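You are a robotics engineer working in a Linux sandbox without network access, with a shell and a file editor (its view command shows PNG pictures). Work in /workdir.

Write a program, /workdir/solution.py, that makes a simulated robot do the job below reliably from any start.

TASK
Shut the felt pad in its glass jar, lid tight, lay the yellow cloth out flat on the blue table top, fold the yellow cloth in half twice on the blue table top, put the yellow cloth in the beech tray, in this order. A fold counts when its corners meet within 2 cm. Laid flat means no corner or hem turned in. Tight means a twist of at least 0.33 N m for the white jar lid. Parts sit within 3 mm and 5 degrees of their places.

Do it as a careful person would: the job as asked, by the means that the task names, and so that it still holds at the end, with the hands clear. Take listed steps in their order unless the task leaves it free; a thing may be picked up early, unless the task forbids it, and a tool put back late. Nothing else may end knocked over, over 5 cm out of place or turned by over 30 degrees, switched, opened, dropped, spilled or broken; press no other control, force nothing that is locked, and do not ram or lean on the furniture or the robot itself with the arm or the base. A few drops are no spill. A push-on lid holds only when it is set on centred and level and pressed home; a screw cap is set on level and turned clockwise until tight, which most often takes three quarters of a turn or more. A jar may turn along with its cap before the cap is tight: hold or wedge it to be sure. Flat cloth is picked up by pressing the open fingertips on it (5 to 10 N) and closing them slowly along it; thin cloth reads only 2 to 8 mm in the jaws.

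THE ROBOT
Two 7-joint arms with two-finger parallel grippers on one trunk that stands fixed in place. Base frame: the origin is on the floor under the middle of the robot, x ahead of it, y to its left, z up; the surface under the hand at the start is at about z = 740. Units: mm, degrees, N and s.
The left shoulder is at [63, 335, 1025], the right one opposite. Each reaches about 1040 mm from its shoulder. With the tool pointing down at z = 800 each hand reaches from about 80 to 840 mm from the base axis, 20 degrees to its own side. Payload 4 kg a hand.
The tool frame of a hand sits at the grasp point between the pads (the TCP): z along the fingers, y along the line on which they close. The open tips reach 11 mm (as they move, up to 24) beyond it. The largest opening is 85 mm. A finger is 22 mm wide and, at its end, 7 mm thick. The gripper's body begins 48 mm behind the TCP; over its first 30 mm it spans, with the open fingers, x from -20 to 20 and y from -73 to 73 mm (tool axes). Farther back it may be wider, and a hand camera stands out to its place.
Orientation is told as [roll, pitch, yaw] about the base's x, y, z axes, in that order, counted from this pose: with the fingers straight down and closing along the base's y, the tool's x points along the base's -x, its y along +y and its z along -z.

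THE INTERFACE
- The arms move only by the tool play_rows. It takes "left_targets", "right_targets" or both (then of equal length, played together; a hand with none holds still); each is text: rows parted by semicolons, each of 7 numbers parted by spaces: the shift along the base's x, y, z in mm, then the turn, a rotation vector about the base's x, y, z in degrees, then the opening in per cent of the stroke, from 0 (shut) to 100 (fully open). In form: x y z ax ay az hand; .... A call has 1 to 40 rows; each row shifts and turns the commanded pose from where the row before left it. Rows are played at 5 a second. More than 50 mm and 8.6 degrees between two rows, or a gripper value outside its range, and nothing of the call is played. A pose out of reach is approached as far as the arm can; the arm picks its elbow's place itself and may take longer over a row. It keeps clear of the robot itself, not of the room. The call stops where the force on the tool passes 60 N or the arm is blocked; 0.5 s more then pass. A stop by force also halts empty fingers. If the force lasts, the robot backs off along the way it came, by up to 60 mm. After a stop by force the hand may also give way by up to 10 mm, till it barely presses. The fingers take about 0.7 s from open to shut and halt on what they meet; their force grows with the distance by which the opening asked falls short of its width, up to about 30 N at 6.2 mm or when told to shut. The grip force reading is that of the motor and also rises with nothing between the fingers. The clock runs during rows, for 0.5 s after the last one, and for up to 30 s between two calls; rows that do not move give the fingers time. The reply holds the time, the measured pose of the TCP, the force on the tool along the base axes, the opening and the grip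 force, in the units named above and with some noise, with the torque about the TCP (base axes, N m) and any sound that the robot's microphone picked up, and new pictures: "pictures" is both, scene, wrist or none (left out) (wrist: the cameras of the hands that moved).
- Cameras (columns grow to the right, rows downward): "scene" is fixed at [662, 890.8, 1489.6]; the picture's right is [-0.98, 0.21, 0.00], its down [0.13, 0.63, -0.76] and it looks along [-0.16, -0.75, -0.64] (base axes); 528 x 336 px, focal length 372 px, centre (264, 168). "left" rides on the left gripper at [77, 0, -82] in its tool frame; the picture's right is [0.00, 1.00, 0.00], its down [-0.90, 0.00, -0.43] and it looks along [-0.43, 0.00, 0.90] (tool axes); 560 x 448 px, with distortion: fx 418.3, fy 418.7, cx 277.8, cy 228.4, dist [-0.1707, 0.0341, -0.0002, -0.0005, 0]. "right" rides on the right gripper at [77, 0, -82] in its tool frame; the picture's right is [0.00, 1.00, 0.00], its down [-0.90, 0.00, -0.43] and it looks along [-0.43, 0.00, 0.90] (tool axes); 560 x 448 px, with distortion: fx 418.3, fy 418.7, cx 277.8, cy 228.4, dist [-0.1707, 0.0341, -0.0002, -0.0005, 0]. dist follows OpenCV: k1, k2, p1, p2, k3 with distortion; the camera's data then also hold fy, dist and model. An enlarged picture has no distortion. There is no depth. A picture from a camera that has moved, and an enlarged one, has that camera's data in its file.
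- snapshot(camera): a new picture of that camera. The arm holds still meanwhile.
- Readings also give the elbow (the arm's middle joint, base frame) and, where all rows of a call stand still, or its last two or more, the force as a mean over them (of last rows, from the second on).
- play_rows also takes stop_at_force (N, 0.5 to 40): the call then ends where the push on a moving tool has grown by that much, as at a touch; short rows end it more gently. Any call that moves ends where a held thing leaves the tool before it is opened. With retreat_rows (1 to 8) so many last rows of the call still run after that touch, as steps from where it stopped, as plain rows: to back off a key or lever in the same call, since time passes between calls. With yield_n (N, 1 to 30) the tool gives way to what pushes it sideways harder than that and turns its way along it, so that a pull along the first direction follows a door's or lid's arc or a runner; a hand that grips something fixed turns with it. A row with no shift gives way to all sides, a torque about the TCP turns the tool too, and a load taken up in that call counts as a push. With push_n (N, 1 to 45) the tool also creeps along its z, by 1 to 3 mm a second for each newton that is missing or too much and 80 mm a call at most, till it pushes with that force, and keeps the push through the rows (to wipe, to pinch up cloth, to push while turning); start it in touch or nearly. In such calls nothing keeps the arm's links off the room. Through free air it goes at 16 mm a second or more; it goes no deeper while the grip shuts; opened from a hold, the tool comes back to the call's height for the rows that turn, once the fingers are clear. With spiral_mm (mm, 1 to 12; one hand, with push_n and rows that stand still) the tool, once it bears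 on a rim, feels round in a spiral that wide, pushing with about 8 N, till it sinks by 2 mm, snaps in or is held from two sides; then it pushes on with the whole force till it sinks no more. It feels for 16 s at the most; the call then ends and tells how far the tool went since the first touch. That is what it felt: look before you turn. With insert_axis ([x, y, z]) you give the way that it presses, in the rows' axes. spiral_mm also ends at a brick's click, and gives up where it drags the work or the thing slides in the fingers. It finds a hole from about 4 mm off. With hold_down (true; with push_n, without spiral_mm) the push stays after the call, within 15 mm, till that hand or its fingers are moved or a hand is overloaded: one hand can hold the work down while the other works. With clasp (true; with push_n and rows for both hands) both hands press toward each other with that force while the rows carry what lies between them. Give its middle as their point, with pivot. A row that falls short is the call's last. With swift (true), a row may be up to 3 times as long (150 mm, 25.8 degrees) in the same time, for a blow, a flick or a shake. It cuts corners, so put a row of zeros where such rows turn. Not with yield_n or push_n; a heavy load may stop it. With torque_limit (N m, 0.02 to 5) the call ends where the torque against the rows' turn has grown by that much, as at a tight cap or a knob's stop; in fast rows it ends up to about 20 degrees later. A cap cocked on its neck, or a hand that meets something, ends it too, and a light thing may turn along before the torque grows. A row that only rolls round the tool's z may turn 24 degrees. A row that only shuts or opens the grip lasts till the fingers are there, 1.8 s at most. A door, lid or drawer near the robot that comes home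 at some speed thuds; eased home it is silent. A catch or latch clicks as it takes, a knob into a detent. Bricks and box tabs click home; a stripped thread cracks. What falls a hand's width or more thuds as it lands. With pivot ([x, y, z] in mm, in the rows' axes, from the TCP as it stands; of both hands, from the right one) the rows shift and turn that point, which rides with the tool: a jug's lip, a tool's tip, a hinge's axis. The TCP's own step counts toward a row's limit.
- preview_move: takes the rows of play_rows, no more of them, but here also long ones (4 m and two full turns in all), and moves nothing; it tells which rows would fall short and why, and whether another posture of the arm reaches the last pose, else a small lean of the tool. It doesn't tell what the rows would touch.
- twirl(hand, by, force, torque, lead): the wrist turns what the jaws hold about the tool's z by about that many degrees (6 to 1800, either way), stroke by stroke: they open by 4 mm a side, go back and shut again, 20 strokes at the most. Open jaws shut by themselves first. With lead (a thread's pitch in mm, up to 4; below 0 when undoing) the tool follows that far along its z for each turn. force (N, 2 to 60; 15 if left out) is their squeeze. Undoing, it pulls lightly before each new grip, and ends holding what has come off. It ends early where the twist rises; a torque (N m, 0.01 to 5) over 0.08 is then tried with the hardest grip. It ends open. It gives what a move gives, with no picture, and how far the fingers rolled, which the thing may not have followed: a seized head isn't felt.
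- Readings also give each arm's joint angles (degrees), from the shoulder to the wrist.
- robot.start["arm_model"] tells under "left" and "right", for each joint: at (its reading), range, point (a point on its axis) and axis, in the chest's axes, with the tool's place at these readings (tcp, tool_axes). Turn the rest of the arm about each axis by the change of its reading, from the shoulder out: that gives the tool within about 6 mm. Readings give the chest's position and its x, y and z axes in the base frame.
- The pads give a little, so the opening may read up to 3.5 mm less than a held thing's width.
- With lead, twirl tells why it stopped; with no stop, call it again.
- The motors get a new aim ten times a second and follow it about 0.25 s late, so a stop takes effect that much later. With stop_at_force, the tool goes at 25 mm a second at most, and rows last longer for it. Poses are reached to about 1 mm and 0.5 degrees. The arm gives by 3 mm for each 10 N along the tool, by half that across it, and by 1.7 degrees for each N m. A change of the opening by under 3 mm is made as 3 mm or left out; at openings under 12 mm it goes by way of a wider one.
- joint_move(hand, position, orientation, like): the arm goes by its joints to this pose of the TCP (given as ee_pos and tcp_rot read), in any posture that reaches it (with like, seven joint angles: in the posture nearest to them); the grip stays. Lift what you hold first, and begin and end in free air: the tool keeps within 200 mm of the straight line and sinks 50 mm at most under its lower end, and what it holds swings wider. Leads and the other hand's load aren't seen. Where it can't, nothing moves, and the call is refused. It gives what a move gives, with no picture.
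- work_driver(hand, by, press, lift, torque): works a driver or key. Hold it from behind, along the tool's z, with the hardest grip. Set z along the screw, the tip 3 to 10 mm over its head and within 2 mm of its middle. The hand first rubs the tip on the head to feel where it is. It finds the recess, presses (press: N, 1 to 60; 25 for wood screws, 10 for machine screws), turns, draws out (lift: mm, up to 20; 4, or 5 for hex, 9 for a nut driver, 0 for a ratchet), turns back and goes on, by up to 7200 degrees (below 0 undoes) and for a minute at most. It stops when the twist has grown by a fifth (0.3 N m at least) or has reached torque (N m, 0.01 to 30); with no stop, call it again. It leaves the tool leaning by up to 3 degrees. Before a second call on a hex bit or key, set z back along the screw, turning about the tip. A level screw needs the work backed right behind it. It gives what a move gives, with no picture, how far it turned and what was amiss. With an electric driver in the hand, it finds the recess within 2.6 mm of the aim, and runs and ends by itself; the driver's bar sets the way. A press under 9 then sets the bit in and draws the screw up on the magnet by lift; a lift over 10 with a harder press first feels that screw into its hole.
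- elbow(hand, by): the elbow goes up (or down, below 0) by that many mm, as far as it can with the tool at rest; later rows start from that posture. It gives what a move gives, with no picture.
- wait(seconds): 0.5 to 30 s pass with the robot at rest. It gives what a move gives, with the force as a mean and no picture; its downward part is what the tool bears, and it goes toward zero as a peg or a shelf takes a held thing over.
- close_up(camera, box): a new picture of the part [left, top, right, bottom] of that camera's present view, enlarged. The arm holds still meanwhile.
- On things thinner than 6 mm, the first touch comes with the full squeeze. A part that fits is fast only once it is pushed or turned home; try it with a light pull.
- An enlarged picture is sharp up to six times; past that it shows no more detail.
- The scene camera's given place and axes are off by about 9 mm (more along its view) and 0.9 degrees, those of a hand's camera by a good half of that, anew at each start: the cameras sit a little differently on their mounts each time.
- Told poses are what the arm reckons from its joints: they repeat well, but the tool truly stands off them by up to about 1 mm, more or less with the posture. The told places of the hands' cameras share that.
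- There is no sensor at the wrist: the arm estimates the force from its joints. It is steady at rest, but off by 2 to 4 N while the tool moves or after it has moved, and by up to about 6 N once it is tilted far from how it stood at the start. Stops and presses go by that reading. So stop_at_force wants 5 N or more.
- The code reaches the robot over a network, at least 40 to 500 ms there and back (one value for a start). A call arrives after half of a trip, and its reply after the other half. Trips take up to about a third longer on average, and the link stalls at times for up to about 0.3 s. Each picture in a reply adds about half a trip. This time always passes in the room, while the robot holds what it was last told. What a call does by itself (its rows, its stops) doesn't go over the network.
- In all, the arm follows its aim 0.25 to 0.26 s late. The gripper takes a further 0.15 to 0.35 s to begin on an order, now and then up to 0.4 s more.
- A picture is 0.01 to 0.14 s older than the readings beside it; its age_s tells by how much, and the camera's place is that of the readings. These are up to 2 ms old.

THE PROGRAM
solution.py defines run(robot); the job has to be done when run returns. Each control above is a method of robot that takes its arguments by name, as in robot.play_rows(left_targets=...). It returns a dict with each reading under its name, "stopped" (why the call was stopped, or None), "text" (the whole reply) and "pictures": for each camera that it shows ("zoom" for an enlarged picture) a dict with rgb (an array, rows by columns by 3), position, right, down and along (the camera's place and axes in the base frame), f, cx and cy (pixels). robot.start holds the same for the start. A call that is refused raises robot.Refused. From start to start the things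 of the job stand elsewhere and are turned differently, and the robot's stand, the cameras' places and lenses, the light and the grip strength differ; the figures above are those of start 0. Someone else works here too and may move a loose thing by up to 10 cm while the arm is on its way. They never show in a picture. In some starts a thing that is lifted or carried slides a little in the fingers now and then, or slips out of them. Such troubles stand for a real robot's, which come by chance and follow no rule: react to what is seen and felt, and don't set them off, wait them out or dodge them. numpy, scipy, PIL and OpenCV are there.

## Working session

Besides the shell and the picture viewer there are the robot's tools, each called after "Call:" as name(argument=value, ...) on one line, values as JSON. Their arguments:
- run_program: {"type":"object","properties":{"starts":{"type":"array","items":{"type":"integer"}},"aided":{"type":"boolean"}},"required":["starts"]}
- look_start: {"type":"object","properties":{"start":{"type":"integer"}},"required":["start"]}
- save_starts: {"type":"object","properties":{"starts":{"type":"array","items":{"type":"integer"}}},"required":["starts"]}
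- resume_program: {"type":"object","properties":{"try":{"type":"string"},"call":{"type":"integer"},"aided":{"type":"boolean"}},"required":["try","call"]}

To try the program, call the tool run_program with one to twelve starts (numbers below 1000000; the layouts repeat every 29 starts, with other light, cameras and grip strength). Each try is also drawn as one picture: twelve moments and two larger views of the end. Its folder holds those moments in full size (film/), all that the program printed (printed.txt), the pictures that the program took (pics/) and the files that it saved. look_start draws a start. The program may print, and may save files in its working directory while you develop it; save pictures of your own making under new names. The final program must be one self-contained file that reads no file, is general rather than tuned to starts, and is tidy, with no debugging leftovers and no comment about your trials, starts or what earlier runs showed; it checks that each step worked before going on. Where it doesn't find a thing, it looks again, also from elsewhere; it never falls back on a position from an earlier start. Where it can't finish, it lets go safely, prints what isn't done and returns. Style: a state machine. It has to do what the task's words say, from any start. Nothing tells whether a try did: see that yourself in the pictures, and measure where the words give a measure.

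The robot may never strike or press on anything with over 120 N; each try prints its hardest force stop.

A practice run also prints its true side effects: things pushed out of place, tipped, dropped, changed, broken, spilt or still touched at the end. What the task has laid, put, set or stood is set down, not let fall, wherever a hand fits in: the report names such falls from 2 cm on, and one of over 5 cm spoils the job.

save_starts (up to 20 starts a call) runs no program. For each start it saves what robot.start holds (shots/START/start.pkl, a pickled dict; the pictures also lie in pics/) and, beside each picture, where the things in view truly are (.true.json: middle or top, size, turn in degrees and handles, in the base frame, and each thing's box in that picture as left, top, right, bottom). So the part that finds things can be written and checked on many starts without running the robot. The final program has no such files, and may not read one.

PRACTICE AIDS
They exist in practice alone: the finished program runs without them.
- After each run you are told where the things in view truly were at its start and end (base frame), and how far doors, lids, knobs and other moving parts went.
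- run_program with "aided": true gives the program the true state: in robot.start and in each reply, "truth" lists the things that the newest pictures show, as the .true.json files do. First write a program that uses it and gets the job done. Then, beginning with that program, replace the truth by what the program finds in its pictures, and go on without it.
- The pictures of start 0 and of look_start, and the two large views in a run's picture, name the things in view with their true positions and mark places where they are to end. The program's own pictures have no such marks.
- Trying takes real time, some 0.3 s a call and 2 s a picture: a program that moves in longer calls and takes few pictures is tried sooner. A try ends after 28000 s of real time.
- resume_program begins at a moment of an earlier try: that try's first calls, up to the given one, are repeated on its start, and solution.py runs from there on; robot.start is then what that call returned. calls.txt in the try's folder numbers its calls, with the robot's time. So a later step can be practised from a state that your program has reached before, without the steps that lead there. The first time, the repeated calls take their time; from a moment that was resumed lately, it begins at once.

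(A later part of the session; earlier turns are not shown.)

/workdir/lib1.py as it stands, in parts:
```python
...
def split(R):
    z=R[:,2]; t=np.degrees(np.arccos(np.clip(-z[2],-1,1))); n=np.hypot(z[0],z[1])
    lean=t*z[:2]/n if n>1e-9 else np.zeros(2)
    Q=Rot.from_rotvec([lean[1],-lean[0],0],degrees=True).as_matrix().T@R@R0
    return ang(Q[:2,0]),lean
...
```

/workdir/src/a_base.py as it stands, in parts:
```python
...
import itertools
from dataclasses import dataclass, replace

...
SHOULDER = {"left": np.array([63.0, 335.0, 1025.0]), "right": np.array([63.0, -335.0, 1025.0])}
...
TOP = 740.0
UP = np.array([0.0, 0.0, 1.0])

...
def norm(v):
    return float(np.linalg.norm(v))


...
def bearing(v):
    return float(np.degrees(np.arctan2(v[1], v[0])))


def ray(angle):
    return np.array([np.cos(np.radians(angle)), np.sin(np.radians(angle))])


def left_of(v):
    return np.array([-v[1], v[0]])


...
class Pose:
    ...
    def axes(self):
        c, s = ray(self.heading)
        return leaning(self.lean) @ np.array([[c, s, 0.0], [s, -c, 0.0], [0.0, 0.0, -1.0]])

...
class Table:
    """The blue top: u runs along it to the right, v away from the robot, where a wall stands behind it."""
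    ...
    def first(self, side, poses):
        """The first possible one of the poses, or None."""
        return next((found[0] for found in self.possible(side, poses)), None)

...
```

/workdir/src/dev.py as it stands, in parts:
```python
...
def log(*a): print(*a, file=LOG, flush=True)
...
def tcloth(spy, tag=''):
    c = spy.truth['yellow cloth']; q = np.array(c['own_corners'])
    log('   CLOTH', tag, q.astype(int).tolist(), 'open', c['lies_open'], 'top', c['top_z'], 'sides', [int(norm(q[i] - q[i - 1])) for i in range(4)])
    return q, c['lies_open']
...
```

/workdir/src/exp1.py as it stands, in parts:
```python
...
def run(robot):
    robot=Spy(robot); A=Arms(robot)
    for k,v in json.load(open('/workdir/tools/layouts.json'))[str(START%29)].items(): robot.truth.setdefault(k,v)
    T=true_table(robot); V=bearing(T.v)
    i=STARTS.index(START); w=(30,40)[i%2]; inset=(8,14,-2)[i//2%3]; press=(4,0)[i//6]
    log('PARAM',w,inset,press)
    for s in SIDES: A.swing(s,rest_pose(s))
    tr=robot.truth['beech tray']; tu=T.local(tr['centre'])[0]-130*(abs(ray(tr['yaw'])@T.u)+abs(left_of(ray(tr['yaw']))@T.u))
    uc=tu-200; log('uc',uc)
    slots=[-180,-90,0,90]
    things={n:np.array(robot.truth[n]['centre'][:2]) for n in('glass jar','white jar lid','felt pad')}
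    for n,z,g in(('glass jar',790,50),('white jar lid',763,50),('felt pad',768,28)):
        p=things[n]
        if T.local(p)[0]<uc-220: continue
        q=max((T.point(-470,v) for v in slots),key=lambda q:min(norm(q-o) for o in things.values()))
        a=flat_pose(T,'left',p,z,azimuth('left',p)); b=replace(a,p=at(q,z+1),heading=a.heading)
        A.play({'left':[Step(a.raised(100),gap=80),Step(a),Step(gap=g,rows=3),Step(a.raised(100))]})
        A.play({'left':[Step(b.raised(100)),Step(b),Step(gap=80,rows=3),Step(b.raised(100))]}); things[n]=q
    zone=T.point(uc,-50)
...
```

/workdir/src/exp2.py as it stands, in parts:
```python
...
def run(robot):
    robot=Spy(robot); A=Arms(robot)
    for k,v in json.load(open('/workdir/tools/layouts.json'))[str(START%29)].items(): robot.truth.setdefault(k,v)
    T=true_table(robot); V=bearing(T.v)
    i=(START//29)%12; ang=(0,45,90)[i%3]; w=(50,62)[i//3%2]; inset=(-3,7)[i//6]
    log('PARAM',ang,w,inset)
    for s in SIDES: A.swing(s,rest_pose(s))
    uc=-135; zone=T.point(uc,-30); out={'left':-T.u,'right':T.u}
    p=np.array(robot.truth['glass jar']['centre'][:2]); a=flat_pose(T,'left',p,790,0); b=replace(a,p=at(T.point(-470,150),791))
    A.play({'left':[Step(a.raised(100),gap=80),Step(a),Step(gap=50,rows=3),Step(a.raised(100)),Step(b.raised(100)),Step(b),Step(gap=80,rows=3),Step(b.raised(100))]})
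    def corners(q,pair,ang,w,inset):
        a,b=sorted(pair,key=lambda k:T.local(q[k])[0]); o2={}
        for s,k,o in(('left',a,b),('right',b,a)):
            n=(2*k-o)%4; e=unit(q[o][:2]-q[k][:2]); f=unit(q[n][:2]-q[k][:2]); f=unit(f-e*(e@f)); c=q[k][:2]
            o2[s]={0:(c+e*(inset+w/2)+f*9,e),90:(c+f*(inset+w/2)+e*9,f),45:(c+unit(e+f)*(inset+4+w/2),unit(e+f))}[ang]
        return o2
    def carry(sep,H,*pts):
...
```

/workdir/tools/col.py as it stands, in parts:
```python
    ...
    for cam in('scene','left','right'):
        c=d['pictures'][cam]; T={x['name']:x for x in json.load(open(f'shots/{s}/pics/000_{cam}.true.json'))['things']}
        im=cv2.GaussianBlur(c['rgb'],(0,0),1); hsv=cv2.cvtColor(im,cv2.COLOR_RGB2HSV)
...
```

View /workdir/out/m.png

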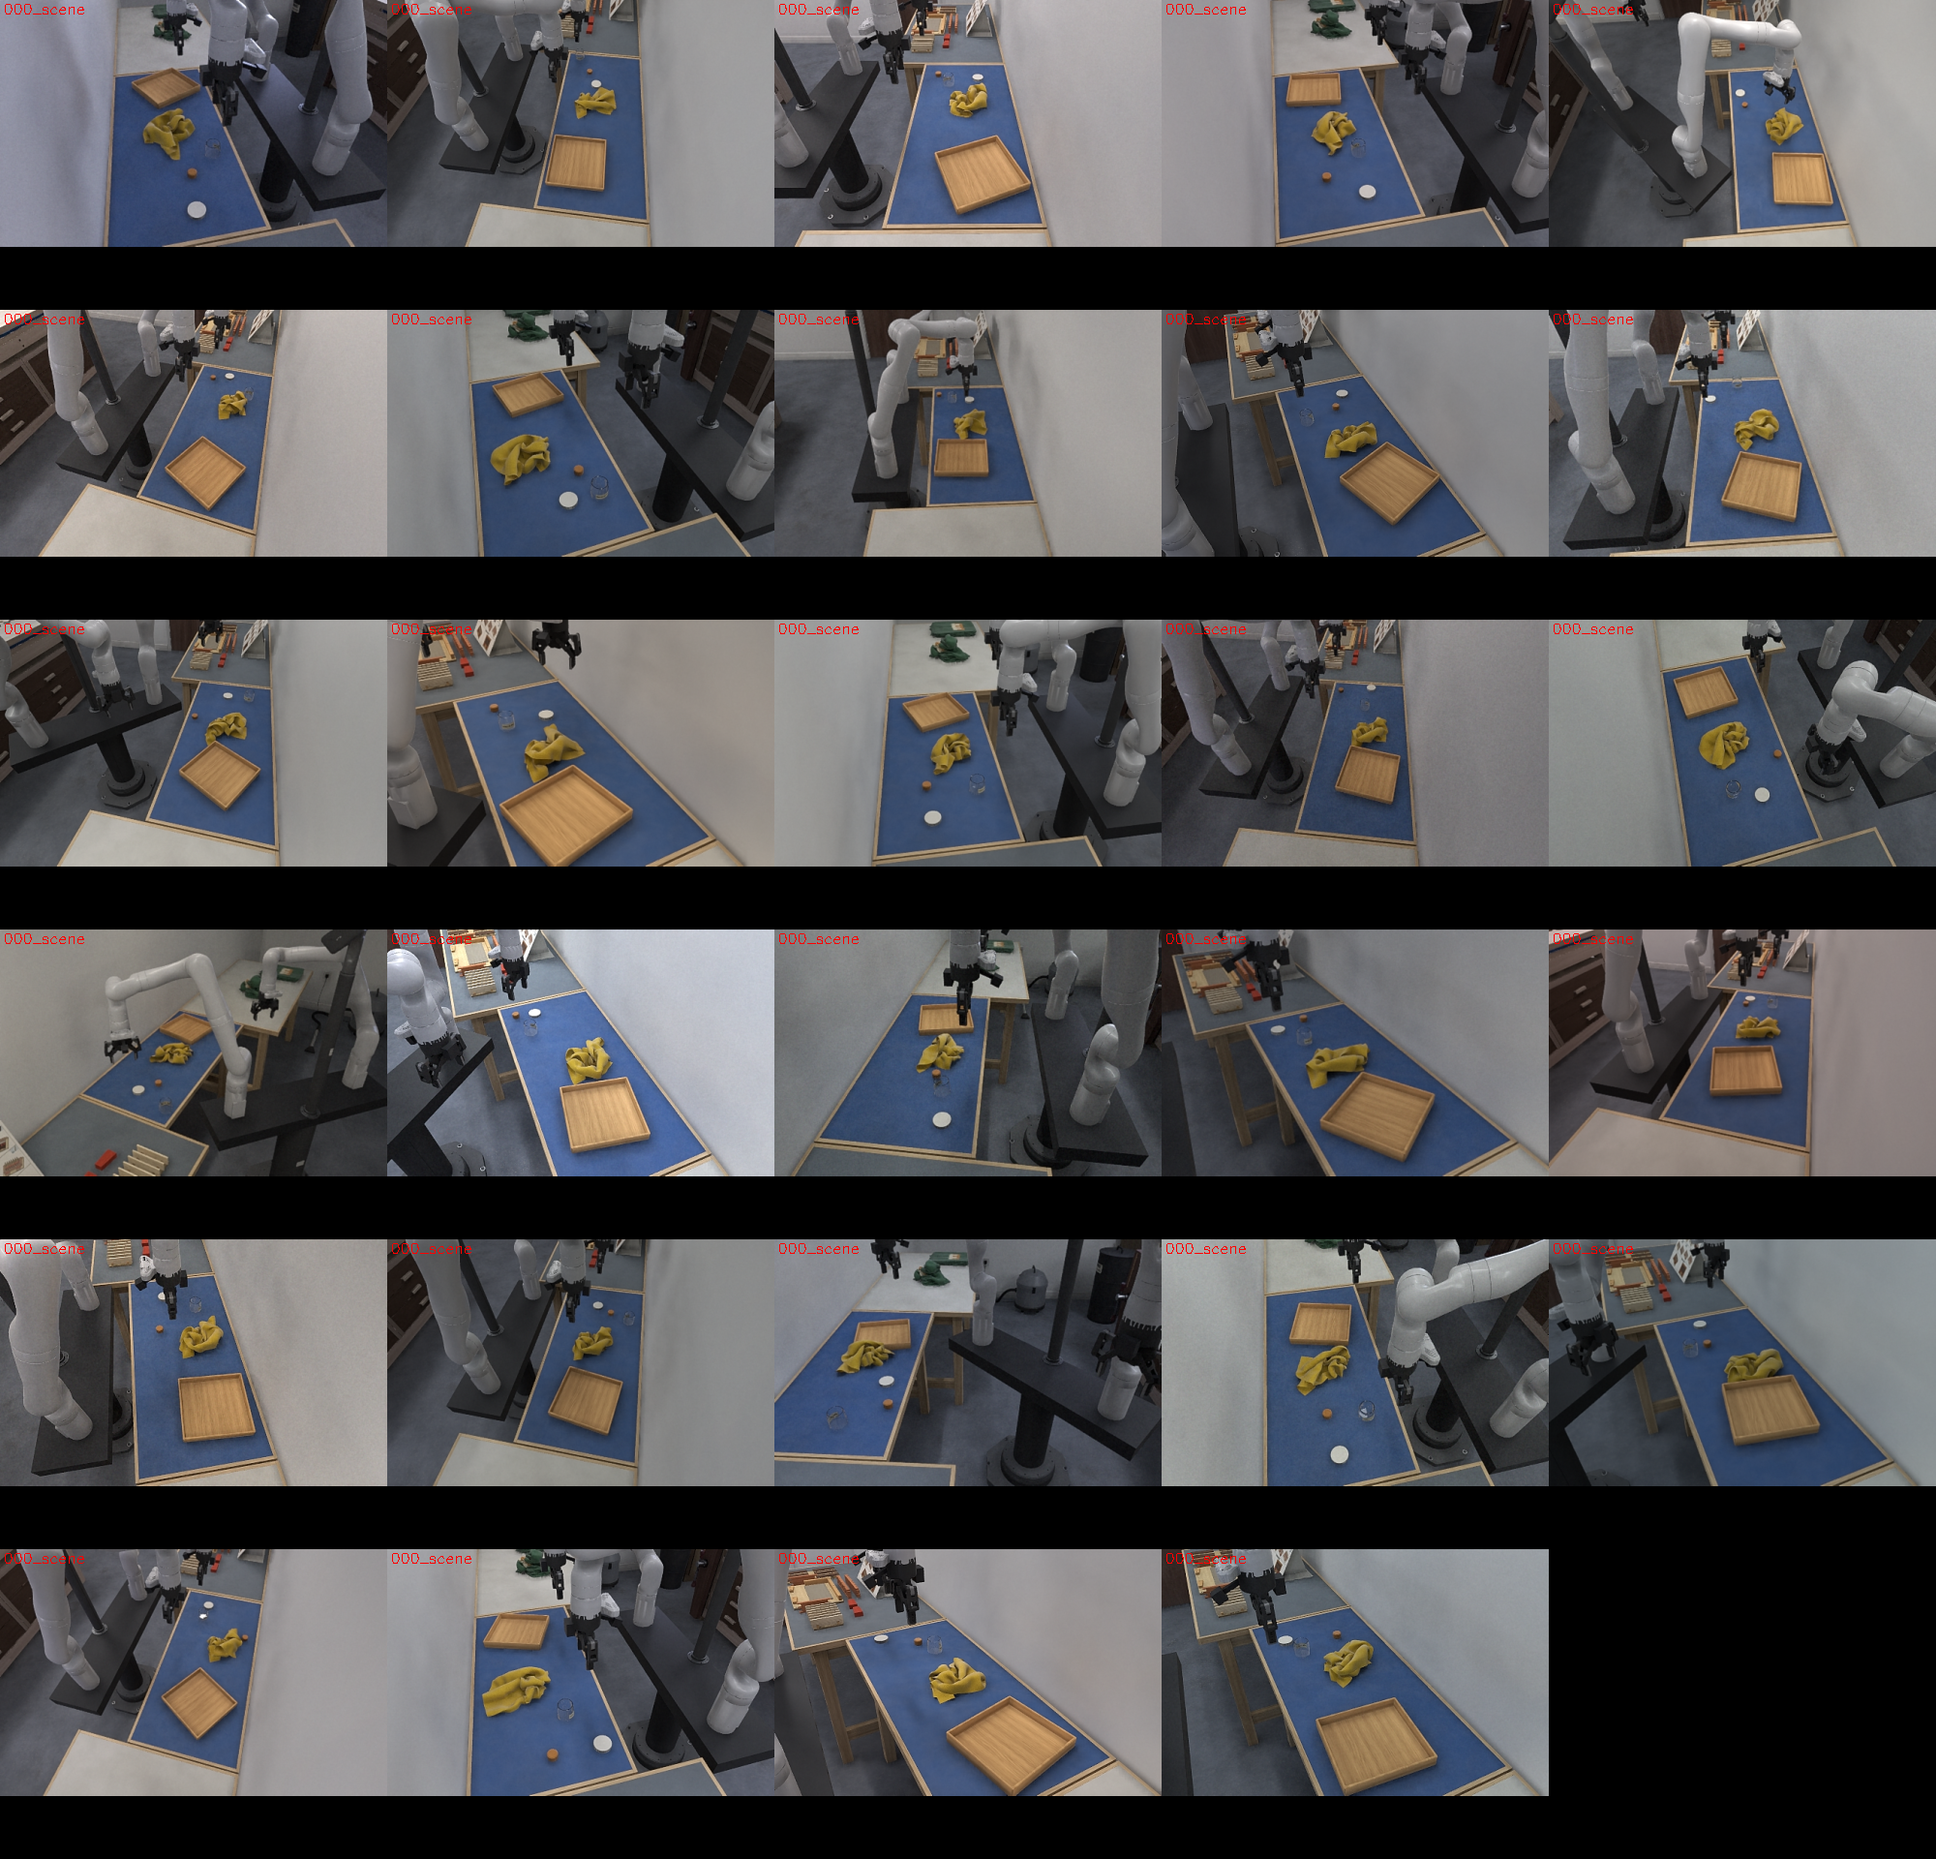

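```bash
cd /workdir; cat > src/b_view.py <<'E'


# ---------------------------------------------------------------- pictures

class View:
    """A picture with its camera. `mount` corrects the told camera: a shift (mm) and a turn (degrees) in its axes."""

    def __init__(self, picture, mount=np.zeros(6)):
        self.picture = picture
        told = np.array([picture["right"], picture["down"], picture["along"]], float).T
        self.position = np.asarray(picture["position"], float) + told @ mount[:3]
        self.axes = told @ cv2.Rodrigues(np.radians(mount[3:]))[0]
        self.lens = np.array([[picture["f"], 0.0, picture["cx"]], [0.0, picture.get("fy", picture["f"]), picture["cy"]],
                              [0.0, 0.0, 1.0]])
        self.distortion = np.array(picture.get("dist", np.zeros(5)), float)

    def pixels(self, points):
        """Where these points show in the picture."""
        local = (np.asarray(points, float) - self.position) @ self.axes
        plane = np.clip(local[..., :2] / np.maximum(local[..., 2:], 1e-3), -1.5, 1.5)
        x, y, r2 = plane[..., 0], plane[..., 1], (plane ** 2).sum(-1)
        k1, k2, p1, p2, k3 = self.distortion
        scale = 1.0 + r2 * (k1 + r2 * (k2 + r2 * k3))
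        bent = np.stack([x * scale + 2 * p1 * x * y + p2 * (r2 + 2 * x * x),
                         y * scale + p1 * (r2 + 2 * y * y) + 2 * p2 * x * y], -1)
        return np.where(r2[..., None] < 1.5, bent * np.diag(self.lens)[:2] + self.lens[:2, 2] - 0.5, -1e3)

    def ground(self, pixels, z):
        """Where the rays through these pixels meet the level z."""
        plane = cv2.undistortPoints(np.asarray(pixels, float).reshape(-1, 1, 2) + 0.5, self.lens, self.distortion)[:, 0]
        rays = np.column_stack([plane, np.ones(len(plane))]) @ self.axes.T
        return (self.position + rays * (z - self.position[2]) / np.minimum(rays[:, 2:], -1e-3))[:, :2]
E
cat > tools/v0.py <<'E'
import pickle,json,glob,os,sys,numpy as np,cv2
for f in os.environ.get('SRC','a_base.py b_view.py').split(): exec(open('/workdir/src/'+f).read())
np.set_printoptions(precision=2, suppress=True, linewidth=200)
def pic(f):
    p=json.load(open(f[:-4]+'.json')); p['rgb']=cv2.imread(f)[:,:,::-1].copy(); return p
def truth(s):
    T={}
    for f in glob.glob(f'/workdir/shots/{s}/pics/*.true.json'):
        for t in json.load(open(f))['things']: T[t['name']]=t
    return T
E
cat > /tmp/c.py <<'E'
exec(open('/workdir/tools/v0.py').read())
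import matplotlib
E
python /tmp/c.py 2>&1 | tail -1
cat > /tmp/c.py <<'E'
exec(open('/workdir/tools/v0.py').read())
img=np.full((900,1200,3),255,np.uint8); refs=[]
def put(c,col):
    for a,b in c: cv2.circle(img,(int(150+b*300),int(800-a*500)),1,col,-1)
for s in range(40):
    T=truth(s)
    for cam in('scene','left','right'):
        p=pic(f'shots/{s}/pics/000_{cam}.png'); V=View(p)
        L=np.log(cv2.GaussianBlur(p['rgb'].astype(np.float32),(0,0),0.8)+4); ch=np.dstack([L[...,0]-L[...,1],L[...,1]-L[...,2]])
        blue=(L[...,2]-L[...,0]>0.42)&(p['rgb'][...,2]>45)
        if blue.sum()<3000: continue
        ref=np.median(ch[blue],0); refs.append(ref); lum=np.median(L[blue].mean(-1)); ch-=ref
        here=[t['name'] for t in json.load(open(f'shots/{s}/pics/000_{cam}.true.json'))['things']]
        put(ch[blue][::300],(255,0,0))
        if cam=='scene': continue
        for n,col,r,z in(('felt pad',(0,100,255),8,764),('white jar lid',(100,100,100),15,754),('beech tray',(30,60,120),110,746),('yellow cloth',(0,200,200),60,775)):
            if n not in here: continue
            P=np.array(T[n]['centre'][:2])+np.random.uniform(-r,r,(60,2))*.7
            q=V.pixels(np.column_stack([P,np.full(60,z)])).round().astype(int); q=q[(q[:,0]>0)&(q[:,0]<560)&(q[:,1]>0)&(q[:,1]<330)]
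            put(ch[q[:,1],q[:,0]],col)
for b in np.arange(0,3.1,.5): cv2.putText(img,str(b),(int(150+b*300),890),0,.6,(0,0,0)); cv2.line(img,(int(150+b*300),0),(int(150+b*300),900),(220,220,220))
for a in np.arange(0,1.6,.2): cv2.putText(img,f'{a:.1f}',(5,int(800-a*500)),0,.6,(0,0,0)); cv2.line(img,(50,int(800-a*500)),(1200,int(800-a*500)),(220,220,220))
cv2.imwrite('out/m.png',img); refs=np.array(refs); print(refs.min(0),refs.max(0),np.median(refs,0))
E
python /tmp/c.py
```

```text
ModuleNotFoundError: No module named 'matplotlib'
[-0.4  -0.43] [-0.17 -0.29] [-0.27 -0.35]
```

View /workdir/out/m.png

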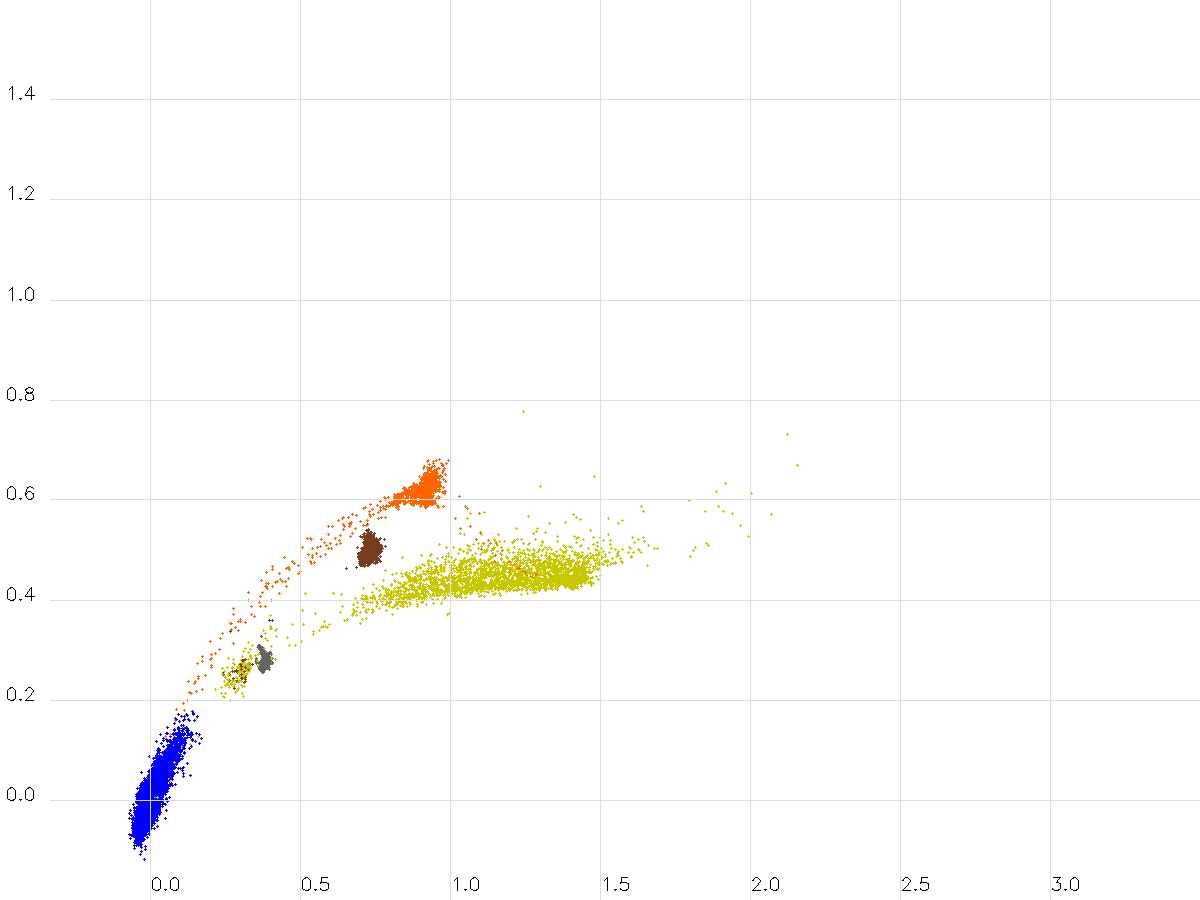

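```bash
cd /workdir; cat > /tmp/c.py <<'E'
exec(open('/workdir/tools/v0.py').read())
tiles=[]
for s in range(40):
    T=truth(s); p=pic(f'shots/{s}/pics/000_left.png'); V=View(p)
    if 'glass jar' not in T: continue
    c=np.array(T['glass jar']['centre']); q=V.pixels(c)
    if not(40<q[0]<520 and 40<q[1]<330): continue
    g=np.mgrid[-60:60:.5,-60:60:.5]; P=np.dstack([c[0]+g[0],c[1]+g[1],np.full(g[0].shape,800.)])
    m=V.pixels(P).astype(np.float32); t=cv2.remap(p['rgb'],m,None,cv2.INTER_CUBIC)[:,:,::-1].copy()
    t=cv2.convertScaleAbs(t,alpha=1.4); cv2.putText(t,f'{s} d{norm(V.position-c):.0f}',(3,14),0,.5,(0,0,255)); tiles.append(t)
while len(tiles)%6: tiles.append(tiles[0]*0)
cv2.imwrite('out/m.png',np.vstack([np.hstack(tiles[i:i+6]) for i in range(0,len(tiles),6)]))
E
python /tmp/c.py
```

```text
(no output)
```

View /workdir/out/m.png

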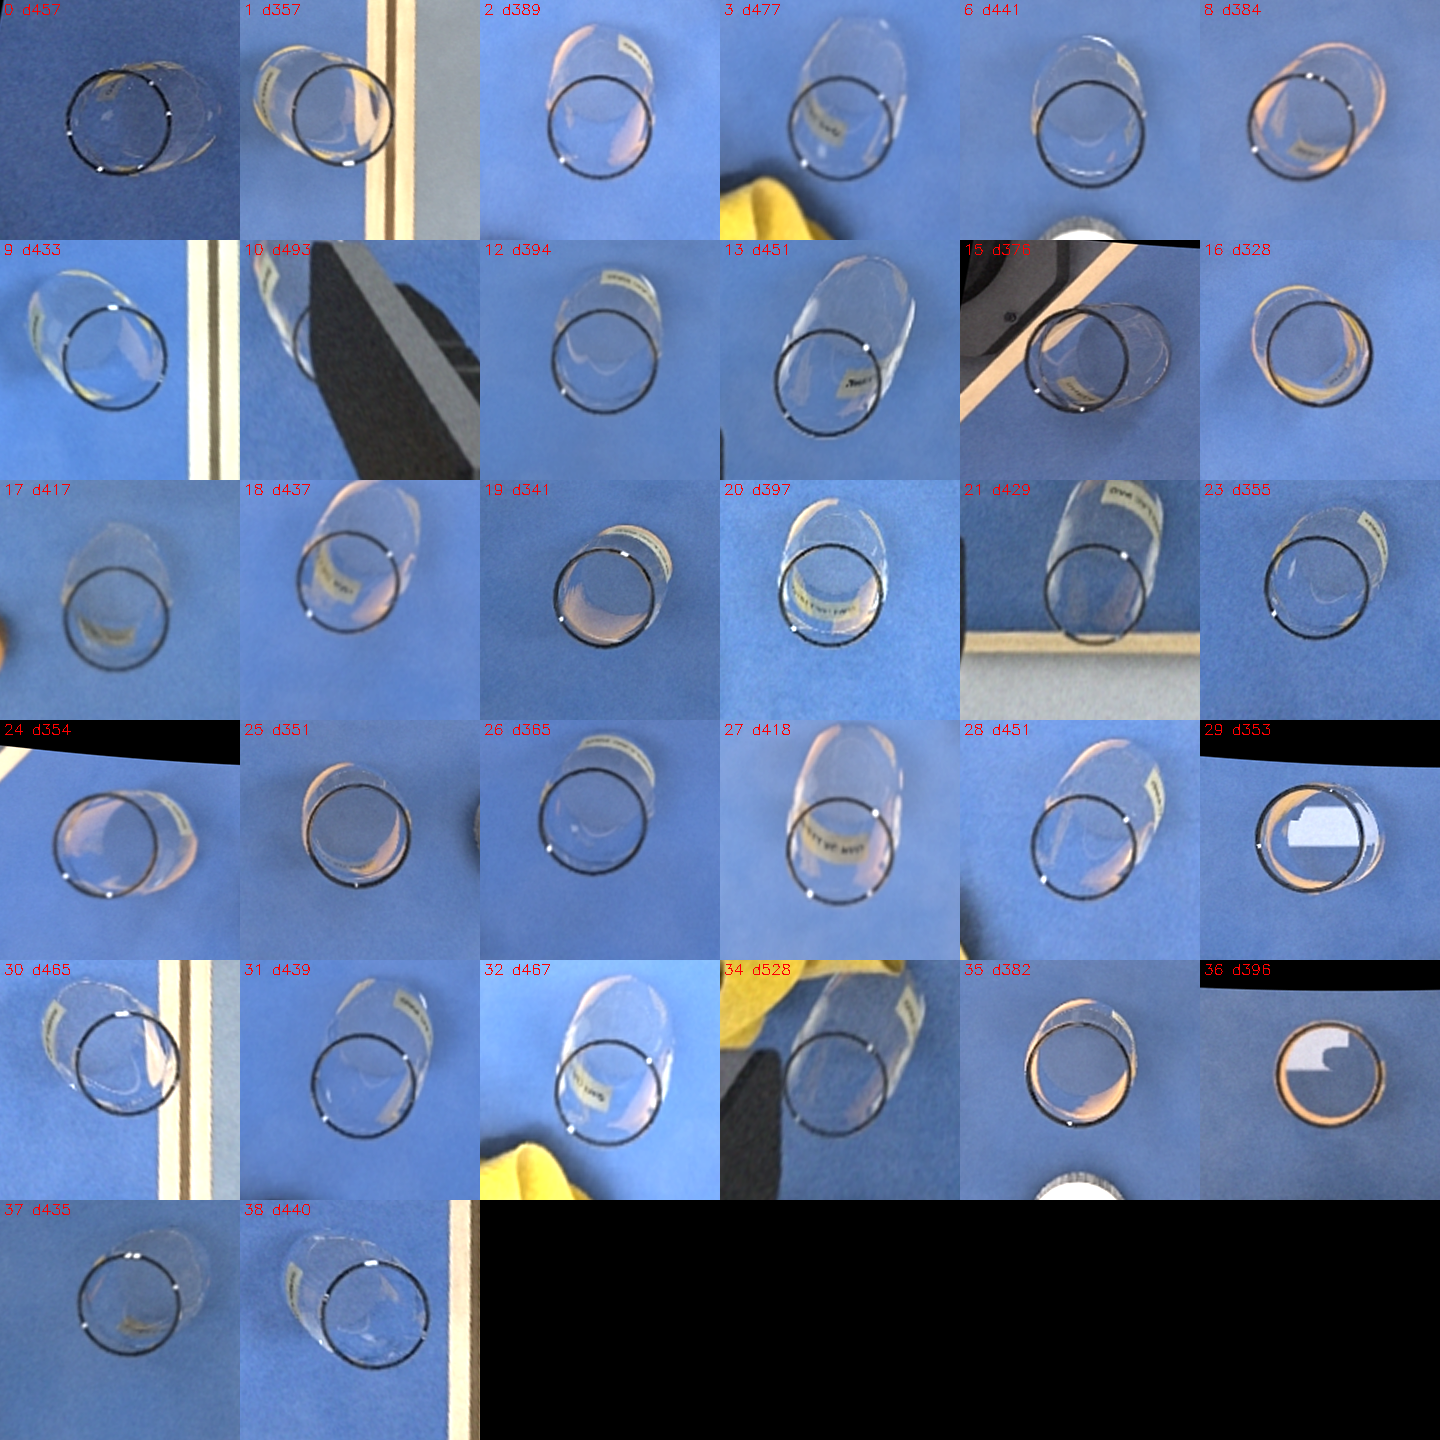

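```bash
cd /workdir; cat > src/b_view.py <<'E'


# ---------------------------------------------------------------- pictures

class View:
    """A picture with its camera. `mount` corrects the told camera: a shift (mm) and a turn (degrees) in its axes."""

    def __init__(self, picture, mount=np.zeros(6), cast=(0.0, 0.0)):
        self.picture, self.cast = picture, np.array(cast, np.float32)
        told = np.array([picture["right"], picture["down"], picture["along"]], float).T
        self.position = np.asarray(picture["position"], float) + told @ mount[:3]
        self.axes = told @ cv2.Rodrigues(np.radians(mount[3:]))[0]
        self.lens = np.array([[picture["f"], 0.0, picture["cx"]], [0.0, picture.get("fy", picture["f"]), picture["cy"]],
                              [0.0, 0.0, 1.0]])
        self.distortion = np.array(picture.get("dist", np.zeros(5)), float)

    def pixels(self, points):
        """Where these points show in the picture."""
        local = (np.asarray(points, float) - self.position) @ self.axes
        plane = np.clip(local[..., :2] / np.maximum(local[..., 2:], 1e-3), -1.5, 1.5)
        x, y, r2 = plane[..., 0], plane[..., 1], (plane ** 2).sum(-1)
        k1, k2, p1, p2, k3 = self.distortion
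        scale = 1.0 + r2 * (k1 + r2 * (k2 + r2 * k3))
        bent = np.stack([x * scale + 2 * p1 * x * y + p2 * (r2 + 2 * x * x),
                         y * scale + p1 * (r2 + 2 * y * y) + 2 * p2 * x * y], -1)
        return np.where(r2[..., None] < 1.5, bent * np.diag(self.lens)[:2] + self.lens[:2, 2] - 0.5, -1e3)

    def ground(self, pixels, z):
        """Where the rays through these pixels meet the level z."""
        plane = cv2.undistortPoints(np.asarray(pixels, float).reshape(-1, 1, 2) + 0.5, self.lens, self.distortion)[:, 0]
        rays = np.column_stack([plane, np.ones(len(plane))]) @ self.axes.T
        return (self.position + rays * (z - self.position[2]) / np.minimum(rays[:, 2:], -1e-3))[:, :2]

    def sample(self, image, xy, z):
        """The image's values at a grid of places on the level z; zero where the picture ends."""
        places = np.concatenate([xy, np.full(xy.shape[:-1] + (1,), z)], -1)
        return cv2.remap(image.astype(np.float32), self.pixels(places).astype(np.float32), None, cv2.INTER_LINEAR)

    @cached_property
    def logs(self):
        return np.log(cv2.GaussianBlur(self.picture["rgb"].astype(np.float32), (0, 0), 0.7) + 4.0)

    @cached_property
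    def tints(self):
        """How red (against green) and how yellow (green against blue) each pixel is; grey has neither."""
        return -np.diff(self.logs, axis=2) - self.cast

    @cached_property
    def light(self):
        """Brightness on a log scale, counted from that of the blue top."""
        light = self.logs.mean(2)
        return light - np.median(light[self.blue] if self.blue.any() else light)

    @cached_property
    def blue(self):
        return (self.tints.sum(2) < -0.42) & (self.picture["rgb"][..., 2] > 35)

    @cached_property
    def yellow(self):
        red, yellow = self.tints.transpose(2, 0, 1)
        return (yellow > 0.22) & (red < 0.42 * yellow) & (red > -0.05) & (self.light > -1.3)

    @cached_property
    def wooden(self):
        red, yellow = self.tints.transpose(2, 0, 1)
        return (yellow > 0.18) & (red >= 0.42 * yellow) & (self.light > -1.0)

    @cached_property
    def orange(self):
        return self.wooden & (self.tints.sum(2) > 0.68)

    @cached_property
    def white(self):
        return (np.abs(self.tints).max(2) < 0.14) & (self.light > 0.45)

    @cached_property
    def hidden(self):
        """Where the black fingers or the picture's border hide the top."""
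        grey = (np.abs(self.tints).max(2) < 0.2) & (self.light < 0.3)
        grey = ndimage.binary_opening(grey, iterations=2)
        labels = ndimage.label(grey)[0]
        hidden = np.isin(labels, labels[-3][labels[-3] > 0])
        hidden[[0, -1]] = hidden[:, [0, -1]] = True
        return hidden

    def colour_cast(self):
        """The camera's cast, told by the blue top; None if too little of it shows."""
        if self.blue.sum() < 6000:
            return None
        return self.cast + np.median(self.tints[self.blue], axis=0) - BLUE_TINTS


def blobs(mask, least=20):
    """The outlines of a mask's patches in pixels, the largest first."""
    outlines = cv2.findContours(mask.astype(np.uint8), cv2.RETR_EXTERNAL, cv2.CHAIN_APPROX_NONE)[0]
    return [outline[:, 0] for outline in sorted(outlines, key=cv2.contourArea, reverse=True)
            if cv2.contourArea(outline) >= least]


def rectangle(points):
    """The smallest rectangle round the points: its middle, the way of its longer side, and its half sides."""
    centre, size, angle = cv2.minAreaRect(np.asarray(points, np.float32))
    return np.array(centre), ray(angle + 90.0 * (size[0] < size[1])), np.array([max(size), min(size)]) / 2


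def table_round(points):
    centre, u, half = rectangle(points)
    return Table(centre, u if left_of(u) @ centre > 0 else -u, half)


@dataclass(frozen=True)
class Disc:
    """A round thing: the level at which it is looked for, its radius there, its outer radius and its height."""
    name: str
    level: float
    mark: float
    radius: float
    height: float


JAR = Disc("jar", TOP + 60.0, 25.3, 29.0, 60.0)
PAD = Disc("pad", TOP + 14.0, 17.0, 17.0, 24.0)
LID = Disc("lid", TOP + 13.0, 29.0, 29.3, 14.0)
SHUT_JAR = Disc("shut jar", TOP + 62.0, 29.0, 29.3, 63.0)


def find_disc(view, disc, table, near=None, within=130.0):
    """The middle of the jar's dark rim, the white lid or the orange pad, and how well it shows (0 to 1)."""
    step = 1.0 if near is None else 0.5
    middle, half = (table.centre, table.half) if near is None else (near, np.full(2, within))
    offsets = np.meshgrid(*(np.arange(-size - 45.0, size + 45.0, step) for size in half))
    xy = middle + offsets[0][..., None] * table.u + offsets[1][..., None] * table.v
    r = np.hypot(*np.meshgrid(*[np.arange(-44.0, 44.1, step)] * 2)).astype(np.float32)
    if disc is JAR:
        size = int(9 / step) | 1
        lines = cv2.morphologyEx(view.sample(view.light, xy, disc.level), cv2.MORPH_BLACKHAT, np.ones((size, size)))
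        image, inner = np.clip(lines / 0.35, 0.0, 1.0), np.exp(-((r - disc.mark) / 1.2) ** 2)
        outer = ((np.abs(r - disc.mark) > 4.0) & (np.abs(r - disc.mark) < 9.0)).astype(np.float32)
    else:
        image = view.sample(view.orange if disc is PAD else view.white, xy, disc.level)
        inner, outer = (r < disc.mark).astype(np.float32), ((r > disc.mark) & (r < disc.mark + 12.0)).astype(np.float32)
    score = cv2.filter2D(image, -1, inner / inner.sum() - outer / outer.sum())
    score[(np.abs(table.local(xy)) > table.half - 8.0).any(-1)] = 0.0
    best = np.unravel_index(score.argmax(), score.shape)
    weights = np.clip(score - 0.9 * score[best], 0.0, None) * (np.linalg.norm(xy - xy[best], axis=-1) < 12.0) + 1e-12
    return (xy * weights[..., None]).sum((0, 1)) / weights.sum(), float(score[best])
E
sed -i 's/^from dataclasses import dataclass, replace/from dataclasses import dataclass, replace\nfrom functools import cached_property/; s/^UP = np.array(\[0.0, 0.0, 1.0\])/UP = np.array([0.0, 0.0, 1.0])\nBLUE_TINTS = np.array([-0.28, -0.38])/' src/a_base.py
cat > /tmp/c.py <<'E'
exec(open('/workdir/tools/v0.py').read())
import time
LAY=json.load(open('tools/layouts.json'))
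def view(f):
    p=pic(f); c=View(p).colour_cast(); return View(p,cast=c if c is not None else (0,0))
for s in range(40):
    T=truth(s); V=view(f'shots/{s}/pics/000_scene.png')
    t=table_round(V.ground(blobs(ndimage.binary_opening(V.blue))[0],TOP)); tt=LAY[str(s%29)].get('blue table top')
    o=f"{s} {t.centre.round()} {bearing(t.v):.1f} {(2*t.half).round()} true {tt and tt['top'][:2]}"
    V=view(f'shots/{s}/pics/000_left.png'); here=[x['name'] for x in json.load(open(f'shots/{s}/pics/000_left.true.json'))['things']]
    t0=time.time()
    for d,n in((JAR,'glass jar'),(PAD,'felt pad'),(LID,'white jar lid')):
        p,q=find_disc(V,d,t); o+=f" | {d.name} {q:.2f} {'' if n in here else 'NOTIN'} e{norm(p-T[n]['centre'][:2]) if n in T else -1:.0f}"
    print(o,f'{time.time()-t0:.2f}s')
E
python /tmp/c.py
```

```text
0 [585.  48.] -1.0 [947. 450.] true [600.0, 10.0] | jar 0.73  e1 | pad 0.88  e4 | lid 0.96  e3 0.62s
1 [643. -80.] 0.2 [1002.  457.] true [650.0, -90.0] | jar 0.63  e9 | pad 0.83  e8 | lid 0.97  e9 0.54s
2 [691. -91.] -0.0 [1007.  465.] true [700.0, -90.0] | jar 0.79  e3 | pad 0.83  e5 | lid 0.96  e5 0.50s
3 [ 680. -134.] -0.9 [999. 460.] true [700.0, -140.0] | jar 0.68  e4 | pad 0.81  e6 | lid 0.97  e4 0.48s
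4 [ 518. -496.] -44.9 [1012.  468.] true None | jar 0.00  e419 | pad 0.00  e250 | lid 0.01  e213 0.48s
5 [622.  34.] -0.7 [1020.  463.] true [600.0, 10.0] | jar 0.59  e7 | pad 0.86  e8 | lid 0.97  e9 0.52s
6 [ 655. -153.] 0.5 [1005.  463.] true [650.0, -140.0] | jar 0.77  e8 | pad 0.89  e10 | lid 0.93  e12 0.55s
7 [515. -59.] -0.6 [978. 455.] true [500.0, -40.0] | jar 0.60  e4 | pad 0.00  e475 | lid 0.97  e3 0.59s
8 [656. -54.] 0.0 [975. 457.] true [650.0, -40.0] | jar 0.63  e10 | pad 0.88  e12 | lid 0.92  e8 0.49s
9 [554.  -9.] 0.1 [972. 455.] true None | jar 0.74  e3 | pad 0.35  e9 | lid 0.78  e4 0.47s
10 [576. 513.] 45.2 [1011.  471.] true [559.0, 502.0] | jar 0.27  e321 | pad 0.80  e10 | lid 0.94  e6 0.51s
11 [ 419. -559.] -44.3 [985. 462.] true [431.0, -559.0] | jar 0.16  e287 | pad 0.86  e5 | lid 0.03  e387 0.50sTraceback (most recent call last):
  File "/tmp/c.py", line 8, in <module>
    t=table_round(V.ground(blobs(ndimage.binary_opening(V.blue))[0],TOP)); tt=LAY[str(s%29)].get('blue table top')
                                                                              ~~~^^^^^^^^^^^
KeyError: '12'
```

```bash
cd /workdir; sed -i "s/LAY\[str(s%29)\]/LAY.get(str(s%29),{})/" /tmp/c.py; python /tmp/c.py | tail -28
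```

```text
12 [705. -12.] -0.7 [978. 457.] true None | jar 0.79  e2 | pad 0.83  e3 | lid 0.96  e3 0.52s
13 [660. -95.] -0.3 [984. 457.] true None | jar 0.71  e13 | pad 0.88  e8 | lid 0.94  e11 0.47s
14 [705.  -2.] 0.8 [1007.  462.] true [700.0, 10.0] | jar 0.62  e6 | pad 0.91  e6 | lid 0.96  e4 0.51s
15 [514. 531.] 44.2 [811. 454.] true None | jar 0.68  e2 | pad 0.86  e4 | lid 0.98  e3 0.42s
16 [590. 454.] 45.8 [987. 456.] true [594.0, 467.0] | jar 0.81  e3 | pad 0.00  e484 | lid 0.97  e5 0.56s
17 [646.  27.] -0.4 [974. 456.] true [650.0, 10.0] | jar 0.79  e10 | pad 0.84  e12 | lid 0.97  e10 0.45s
18 [697. -58.] -0.4 [981. 452.] true [700.0, -40.0] | jar 0.65  e11 | pad 0.82  e11 | lid 0.97  e11 0.47s
19 [486. -38.] 0.1 [983. 456.] true [500.0, -40.0] | jar 0.49  e2 | pad 0.00  e339 | lid 0.02  e10 0.45s
20 [482.  -3.] 0.6 [1046.  477.] true [500.0, -40.0] | jar 0.72  e5 | pad 0.85  e7 | lid 0.98  e7 0.54s
21 [493. -55.] 0.6 [984. 456.] true [500.0, -40.0] | jar 0.49  e8 | pad 0.82  e7 | lid 0.97  e5 0.47s
22 [ 574. -549.] -44.9 [976. 454.] true [573.0, -559.0] | jar 0.00  e374 | pad 0.00  e333 | lid 0.00  e201 0.45s
23 [651. -61.] -0.9 [991. 464.] true [650.0, -90.0] | jar 0.78  e7 | pad 0.87  e5 | lid 0.97  e8 0.45s
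24 [631. 447.] 44.7 [1009.  464.] true None | jar 0.69  e8 | pad 0.84  e8 | lid 0.16  e286 0.55s
25 [593. -40.] -0.0 [982. 455.] true [600.0, -40.0] | jar 0.74  e2 | pad 0.78  e3 | lid 0.96  e3 0.49s
26 [ 636. -102.] -0.3 [1016.  464.] true [650.0, -90.0] | jar 0.78  e10 | pad 0.90  e5 | lid 0.94  e12 0.48s
27 [582.  -5.] 0.3 [1035.  468.] true None | jar 0.66  e5 | pad 0.87  e7 | lid 0.97  e5 0.49s
28 [700.  -0.] -0.4 [987. 460.] true [700.0, 10.0] | jar 0.80  e4 | pad 0.83  e9 | lid 0.97  e4 0.51s
29 [605.  11.] 0.5 [992. 459.] true [600.0, 10.0] | jar 0.62  e6 | pad 0.90  e5 | lid 0.95  e2 0.48s
30 [666. -94.] 0.8 [1006.  463.] true [650.0, -90.0] | jar 0.68  e9 | pad 0.82  e8 | lid 0.97  e10 0.46s
31 [708. -85.] 0.7 [992. 462.] true [700.0, -90.0] | jar 0.80  e3 | pad 0.85  e5 | lid 0.96  e6 0.47s
32 [ 709. -164.] -0.3 [963. 451.] true [700.0, -140.0] | jar 0.71  e7 | pad 0.79  e13 | lid 0.96  e9 0.52s
33 [ 523. -483.] -44.5 [974. 456.] true None | jar 0.00  e406 | pad 0.00  e237 | lid 0.00  e329 0.49s
34 [589. -12.] 0.2 [973. 455.] true [600.0, 10.0] | jar 0.55  e3 | pad 0.83  e3 | lid 0.97  e3 0.45s
35 [ 646. -132.] -0.3 [993. 451.] true [650.0, -140.0] | jar 0.71  e3 | pad 0.85  e4 | lid 0.97  e4 0.48s
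36 [501. -66.] 0.6 [973. 458.] true [500.0, -40.0] | jar 0.62  e5 | pad 0.00  e475 | lid 0.97  e4 0.48s
37 [662.   7.] 1.0 [948. 452.] true [650.0, -40.0] | jar 0.67  e9 | pad 0.82  e9 | lid 0.96  e11 0.44s
38 [563.   3.] -0.2 [998. 457.] true None | jar 0.67  e8 | pad 0.38  e6 | lid 0.60  e5 0.46s
39 [544. 520.] 45.2 [1021.  472.] true [559.0, 502.0] | jar 0.57  e10 | pad 0.84  e8 | lid 0.12  e621 0.55s
```

```bash
cd /workdir; cat > /tmp/c.py <<'E'
exec(open('/workdir/tools/v0.py').read())
LAY=json.load(open('tools/layouts.json'))
fill={4:(523,-488,45),9:(550,10,90),12:(700,-40,90),13:(650,-90,90),15:(559,502,135),24:(629,431,135),27:(600,-40,90)}
for s,(x,y,a) in fill.items(): LAY.setdefault(str(s),{}).setdefault('blue table top',dict(name='blue table top',top=[x,y,740],size=[1008,470],yaw=a,guess=1))
for s in range(29):
    for k,v in {**(truth(s+29) if s<11 else {}),**truth(s)}.items(): LAY[str(s)].setdefault(k,v)
json.dump(LAY,open('tools/layouts.json','w'))
for s in range(29):
    L=LAY[str(s)]; t=L['blue table top']; u=ray(t['yaw']); c=np.array(t['top'][:2])
    T=Table(c,u if left_of(u)@c>0 else -u,np.array([504,235.]))
    o=f"{s:2d} v{bearing(T.v):4.0f} L{T.local(SHOULDER['left']).astype(int)} R{T.local(SHOULDER['right']).astype(int)}"
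    if 'beech tray' in L:
        b=L['beech tray']; e=ray(b['yaw']); q=T.local([np.array(b['centre'][:2])+i*125*e+j*130*left_of(e) for i in(-1,1) for j in(-1,1)])
        o+=f" tray{T.local(b['centre']).astype(int)} yaw {(b['yaw']-bearing(T.u)+45)%90-45:.0f} left {q[q[:,0].argmin()].astype(int)}"
    q=T.local(L['yellow cloth']['corners']); o+=f" cloth u{q[:,0].min():.0f}..{q[:,0].max():.0f} v{q[:,1].min():.0f}..{q[:,1].max():.0f}"
    for n in('glass jar','felt pad','white jar lid'): o+=f" {n[-3:]}{T.local(L[n]['centre']).astype(int) if n in L else None}"
    print(o)
E
python /tmp/c.py
```

```text
 0 v  -0 L[-324 -537] R[ 345 -537] tray[320 -26] yaw 28 left [148  29] cloth u-179..103 v-111..91 jar[-181 -147] pad[-269  -51] lid[-414  -37]
 1 v  -0 L[-424 -587] R[ 245 -587] tray[285 -84] yaw 1 left [157  42] cloth u-206..32 v-118..82 jar[-460 -166] pad[-328  -86] lid[-230  -37]
 2 v  -0 L[-424 -637] R[ 245 -637] tray[312  53] yaw 21 left [148 129] cloth u-261..8 v-63..92 jar[-277  -88] pad[-368 -150] lid[-338   69]
 3 v  -0 L[-474 -637] R[ 195 -637] cloth u-171..102 v-107..87 jar[-177  -88] pad[-288   53] lid[-382  -77]
 4 v -45 L[-256 -907] R[ 217 -433] tray[311  56] yaw -6 left [173 -59] cloth u-128..117 v-66..153 jar[-409   21] pad[-172 -171] lid[-276 -191]
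 5 v  -0 L[-324 -537] R[ 345 -537] tray[314  -3] yaw -27 left [143 -63] cloth u-261..-17 v-38..118 jar[-241  105] pad[-364 -137] lid[-414  -37]
 6 v  -0 L[-474 -587] R[ 195 -587] tray[303 -19] yaw 13 left [151  78] cloth u-218..-4 v-16..185 jar[-342 -137] pad[-234 -102] lid[-339  -34]
 7 v  -0 L[-375 -437] R[ 295 -437] tray[215 -78] yaw -3 left [  83 -202] cloth u-196..61 v-106..62 jar[-339 -119] pad[-404 -202] lid[-339   -7]
 8 v  -0 L[-374 -587] R[ 295 -587] tray[225  52] yaw 25 left [ 56 116] cloth u-104..27 v-134..101 jar[-208 -147] pad[-263    3] lid[-363   67]
 9 v  -0 L[-324 -487] R[ 345 -487] tray[300  32] yaw -19 left [139 -50] cloth u-173..109 v-71..150 jar[-435  -34] pad[-135  114] lid[-296 -188]
10 v  45 L[-232 -468] R[ 241 -942] cloth u-202..81 v-100..98 jar[-355   96] pad[-115 -191] lid[-359  -32]
11 v -45 L[-371 -892] R[ 101 -418] tray[279 -67] yaw 15 left [124  26] cloth u-120..119 v-102..103 jar[-215  -89] pad[-360 -103] lid[-224   67]
12 v  -0 L[-374 -637] R[ 295 -637] cloth u-151..70 v-132..31 jar[-260 -128] pad[-223   61] lid[-381   47]
13 v  -0 L[-424 -587] R[ 245 -587] cloth u-156..68 v-61..119 jar[-253  -15] pad[-405 -184] lid[-454   15]
14 v  -0 L[-324 -637] R[ 345 -637] tray[295  37] yaw 7 left [155 150] cloth u-145..76 v-103..124 jar[-251   23] pad[-138 -198] lid[-295  -80]
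15 v  45 L[-232 -468] R[ 241 -942] cloth u-81..117 v-101..79 jar[-372 -193] pad[-227  -66] lid[-315   -4]
16 v  45 L[-282 -468] R[ 191 -942] cloth u-101..93 v-62..129 jar[-269 -133] pad[-410 -170] lid[-398  -79]
17 v  -0 L[-324 -587] R[ 345 -587] tray[217 -27] yaw 12 left [67 73] cloth u-174..61 v-146..18 jar[-275 -104] pad[-195  -66] lid[-402 -127]
18 v  -0 L[-374 -637] R[ 295 -637] tray[251 -27] yaw 34 left [74  9] cloth u-123..44 v-155..122 jar[-238  -73] pad[-419   -8] lid[-378 -138]
19 v  -0 L[-375 -437] R[ 295 -437] tray[226 -19] yaw 16 left [70 70] cloth u-168..10 v-114..83 jar[-341   11] pad[-318 -138] lid[-394 -128]
20 v  -0 L[-375 -437] R[ 295 -437] tray[290  66] yaw -3 left [158 -57] cloth u-169..41 v-20..182 jar[-252   83] pad[-134 -105] lid[-361  -64]
21 v  -0 L[-375 -437] R[ 295 -437] tray[279  11] yaw -9 left [135 -97] cloth u-155..79 v-97..87 jar[-239  156] pad[-284   52] lid[-336  -29]
22 v -45 L[-271 -992] R[ 202 -519] tray[205 -38] yaw 13 left [54 59] cloth u-114..90 v-134..71 jar[-379  -48] pad[-284 -192] lid[-149 -149]
23 v  -0 L[-424 -587] R[ 245 -587] tray[220 -26] yaw -14 left [  67 -122] cloth u-153..59 v-85..90 jar[-282 -122] pad[-255   16] lid[-409   -1]
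24 v  45 L[-332 -468] R[ 141 -941] cloth u-95..52 v-78..174 jar[-203 -142] pad[-237  -63] lid[-415  -44]
25 v  -0 L[-374 -537] R[ 295 -537] tray[256  13] yaw -34 left [ 79 -24] cloth u-242..18 v-32..143 jar[-289  -98] pad[-185  169] lid[-392  -87]
26 v  -0 L[-424 -587] R[ 245 -587] tray[301  29] yaw -20 left [139 -50] cloth u-191..-5 v-61..183 jar[-253  -83] pad[-403  -10] lid[-401 -171]
27 v  -0 L[-374 -537] R[ 295 -537] tray[334  26] yaw 12 left [184 127] cloth u-107..81 v-72..108 jar[-240   54] pad[-332   19] lid[-436 -109]
28 v  -0 L[-324 -637] R[ 345 -637] tray[289 -51] yaw -4 left [ 155 -172] cloth u-228..27 v-59..151 jar[-226  -93] pad[-283   73] lid[-336 -129]
```

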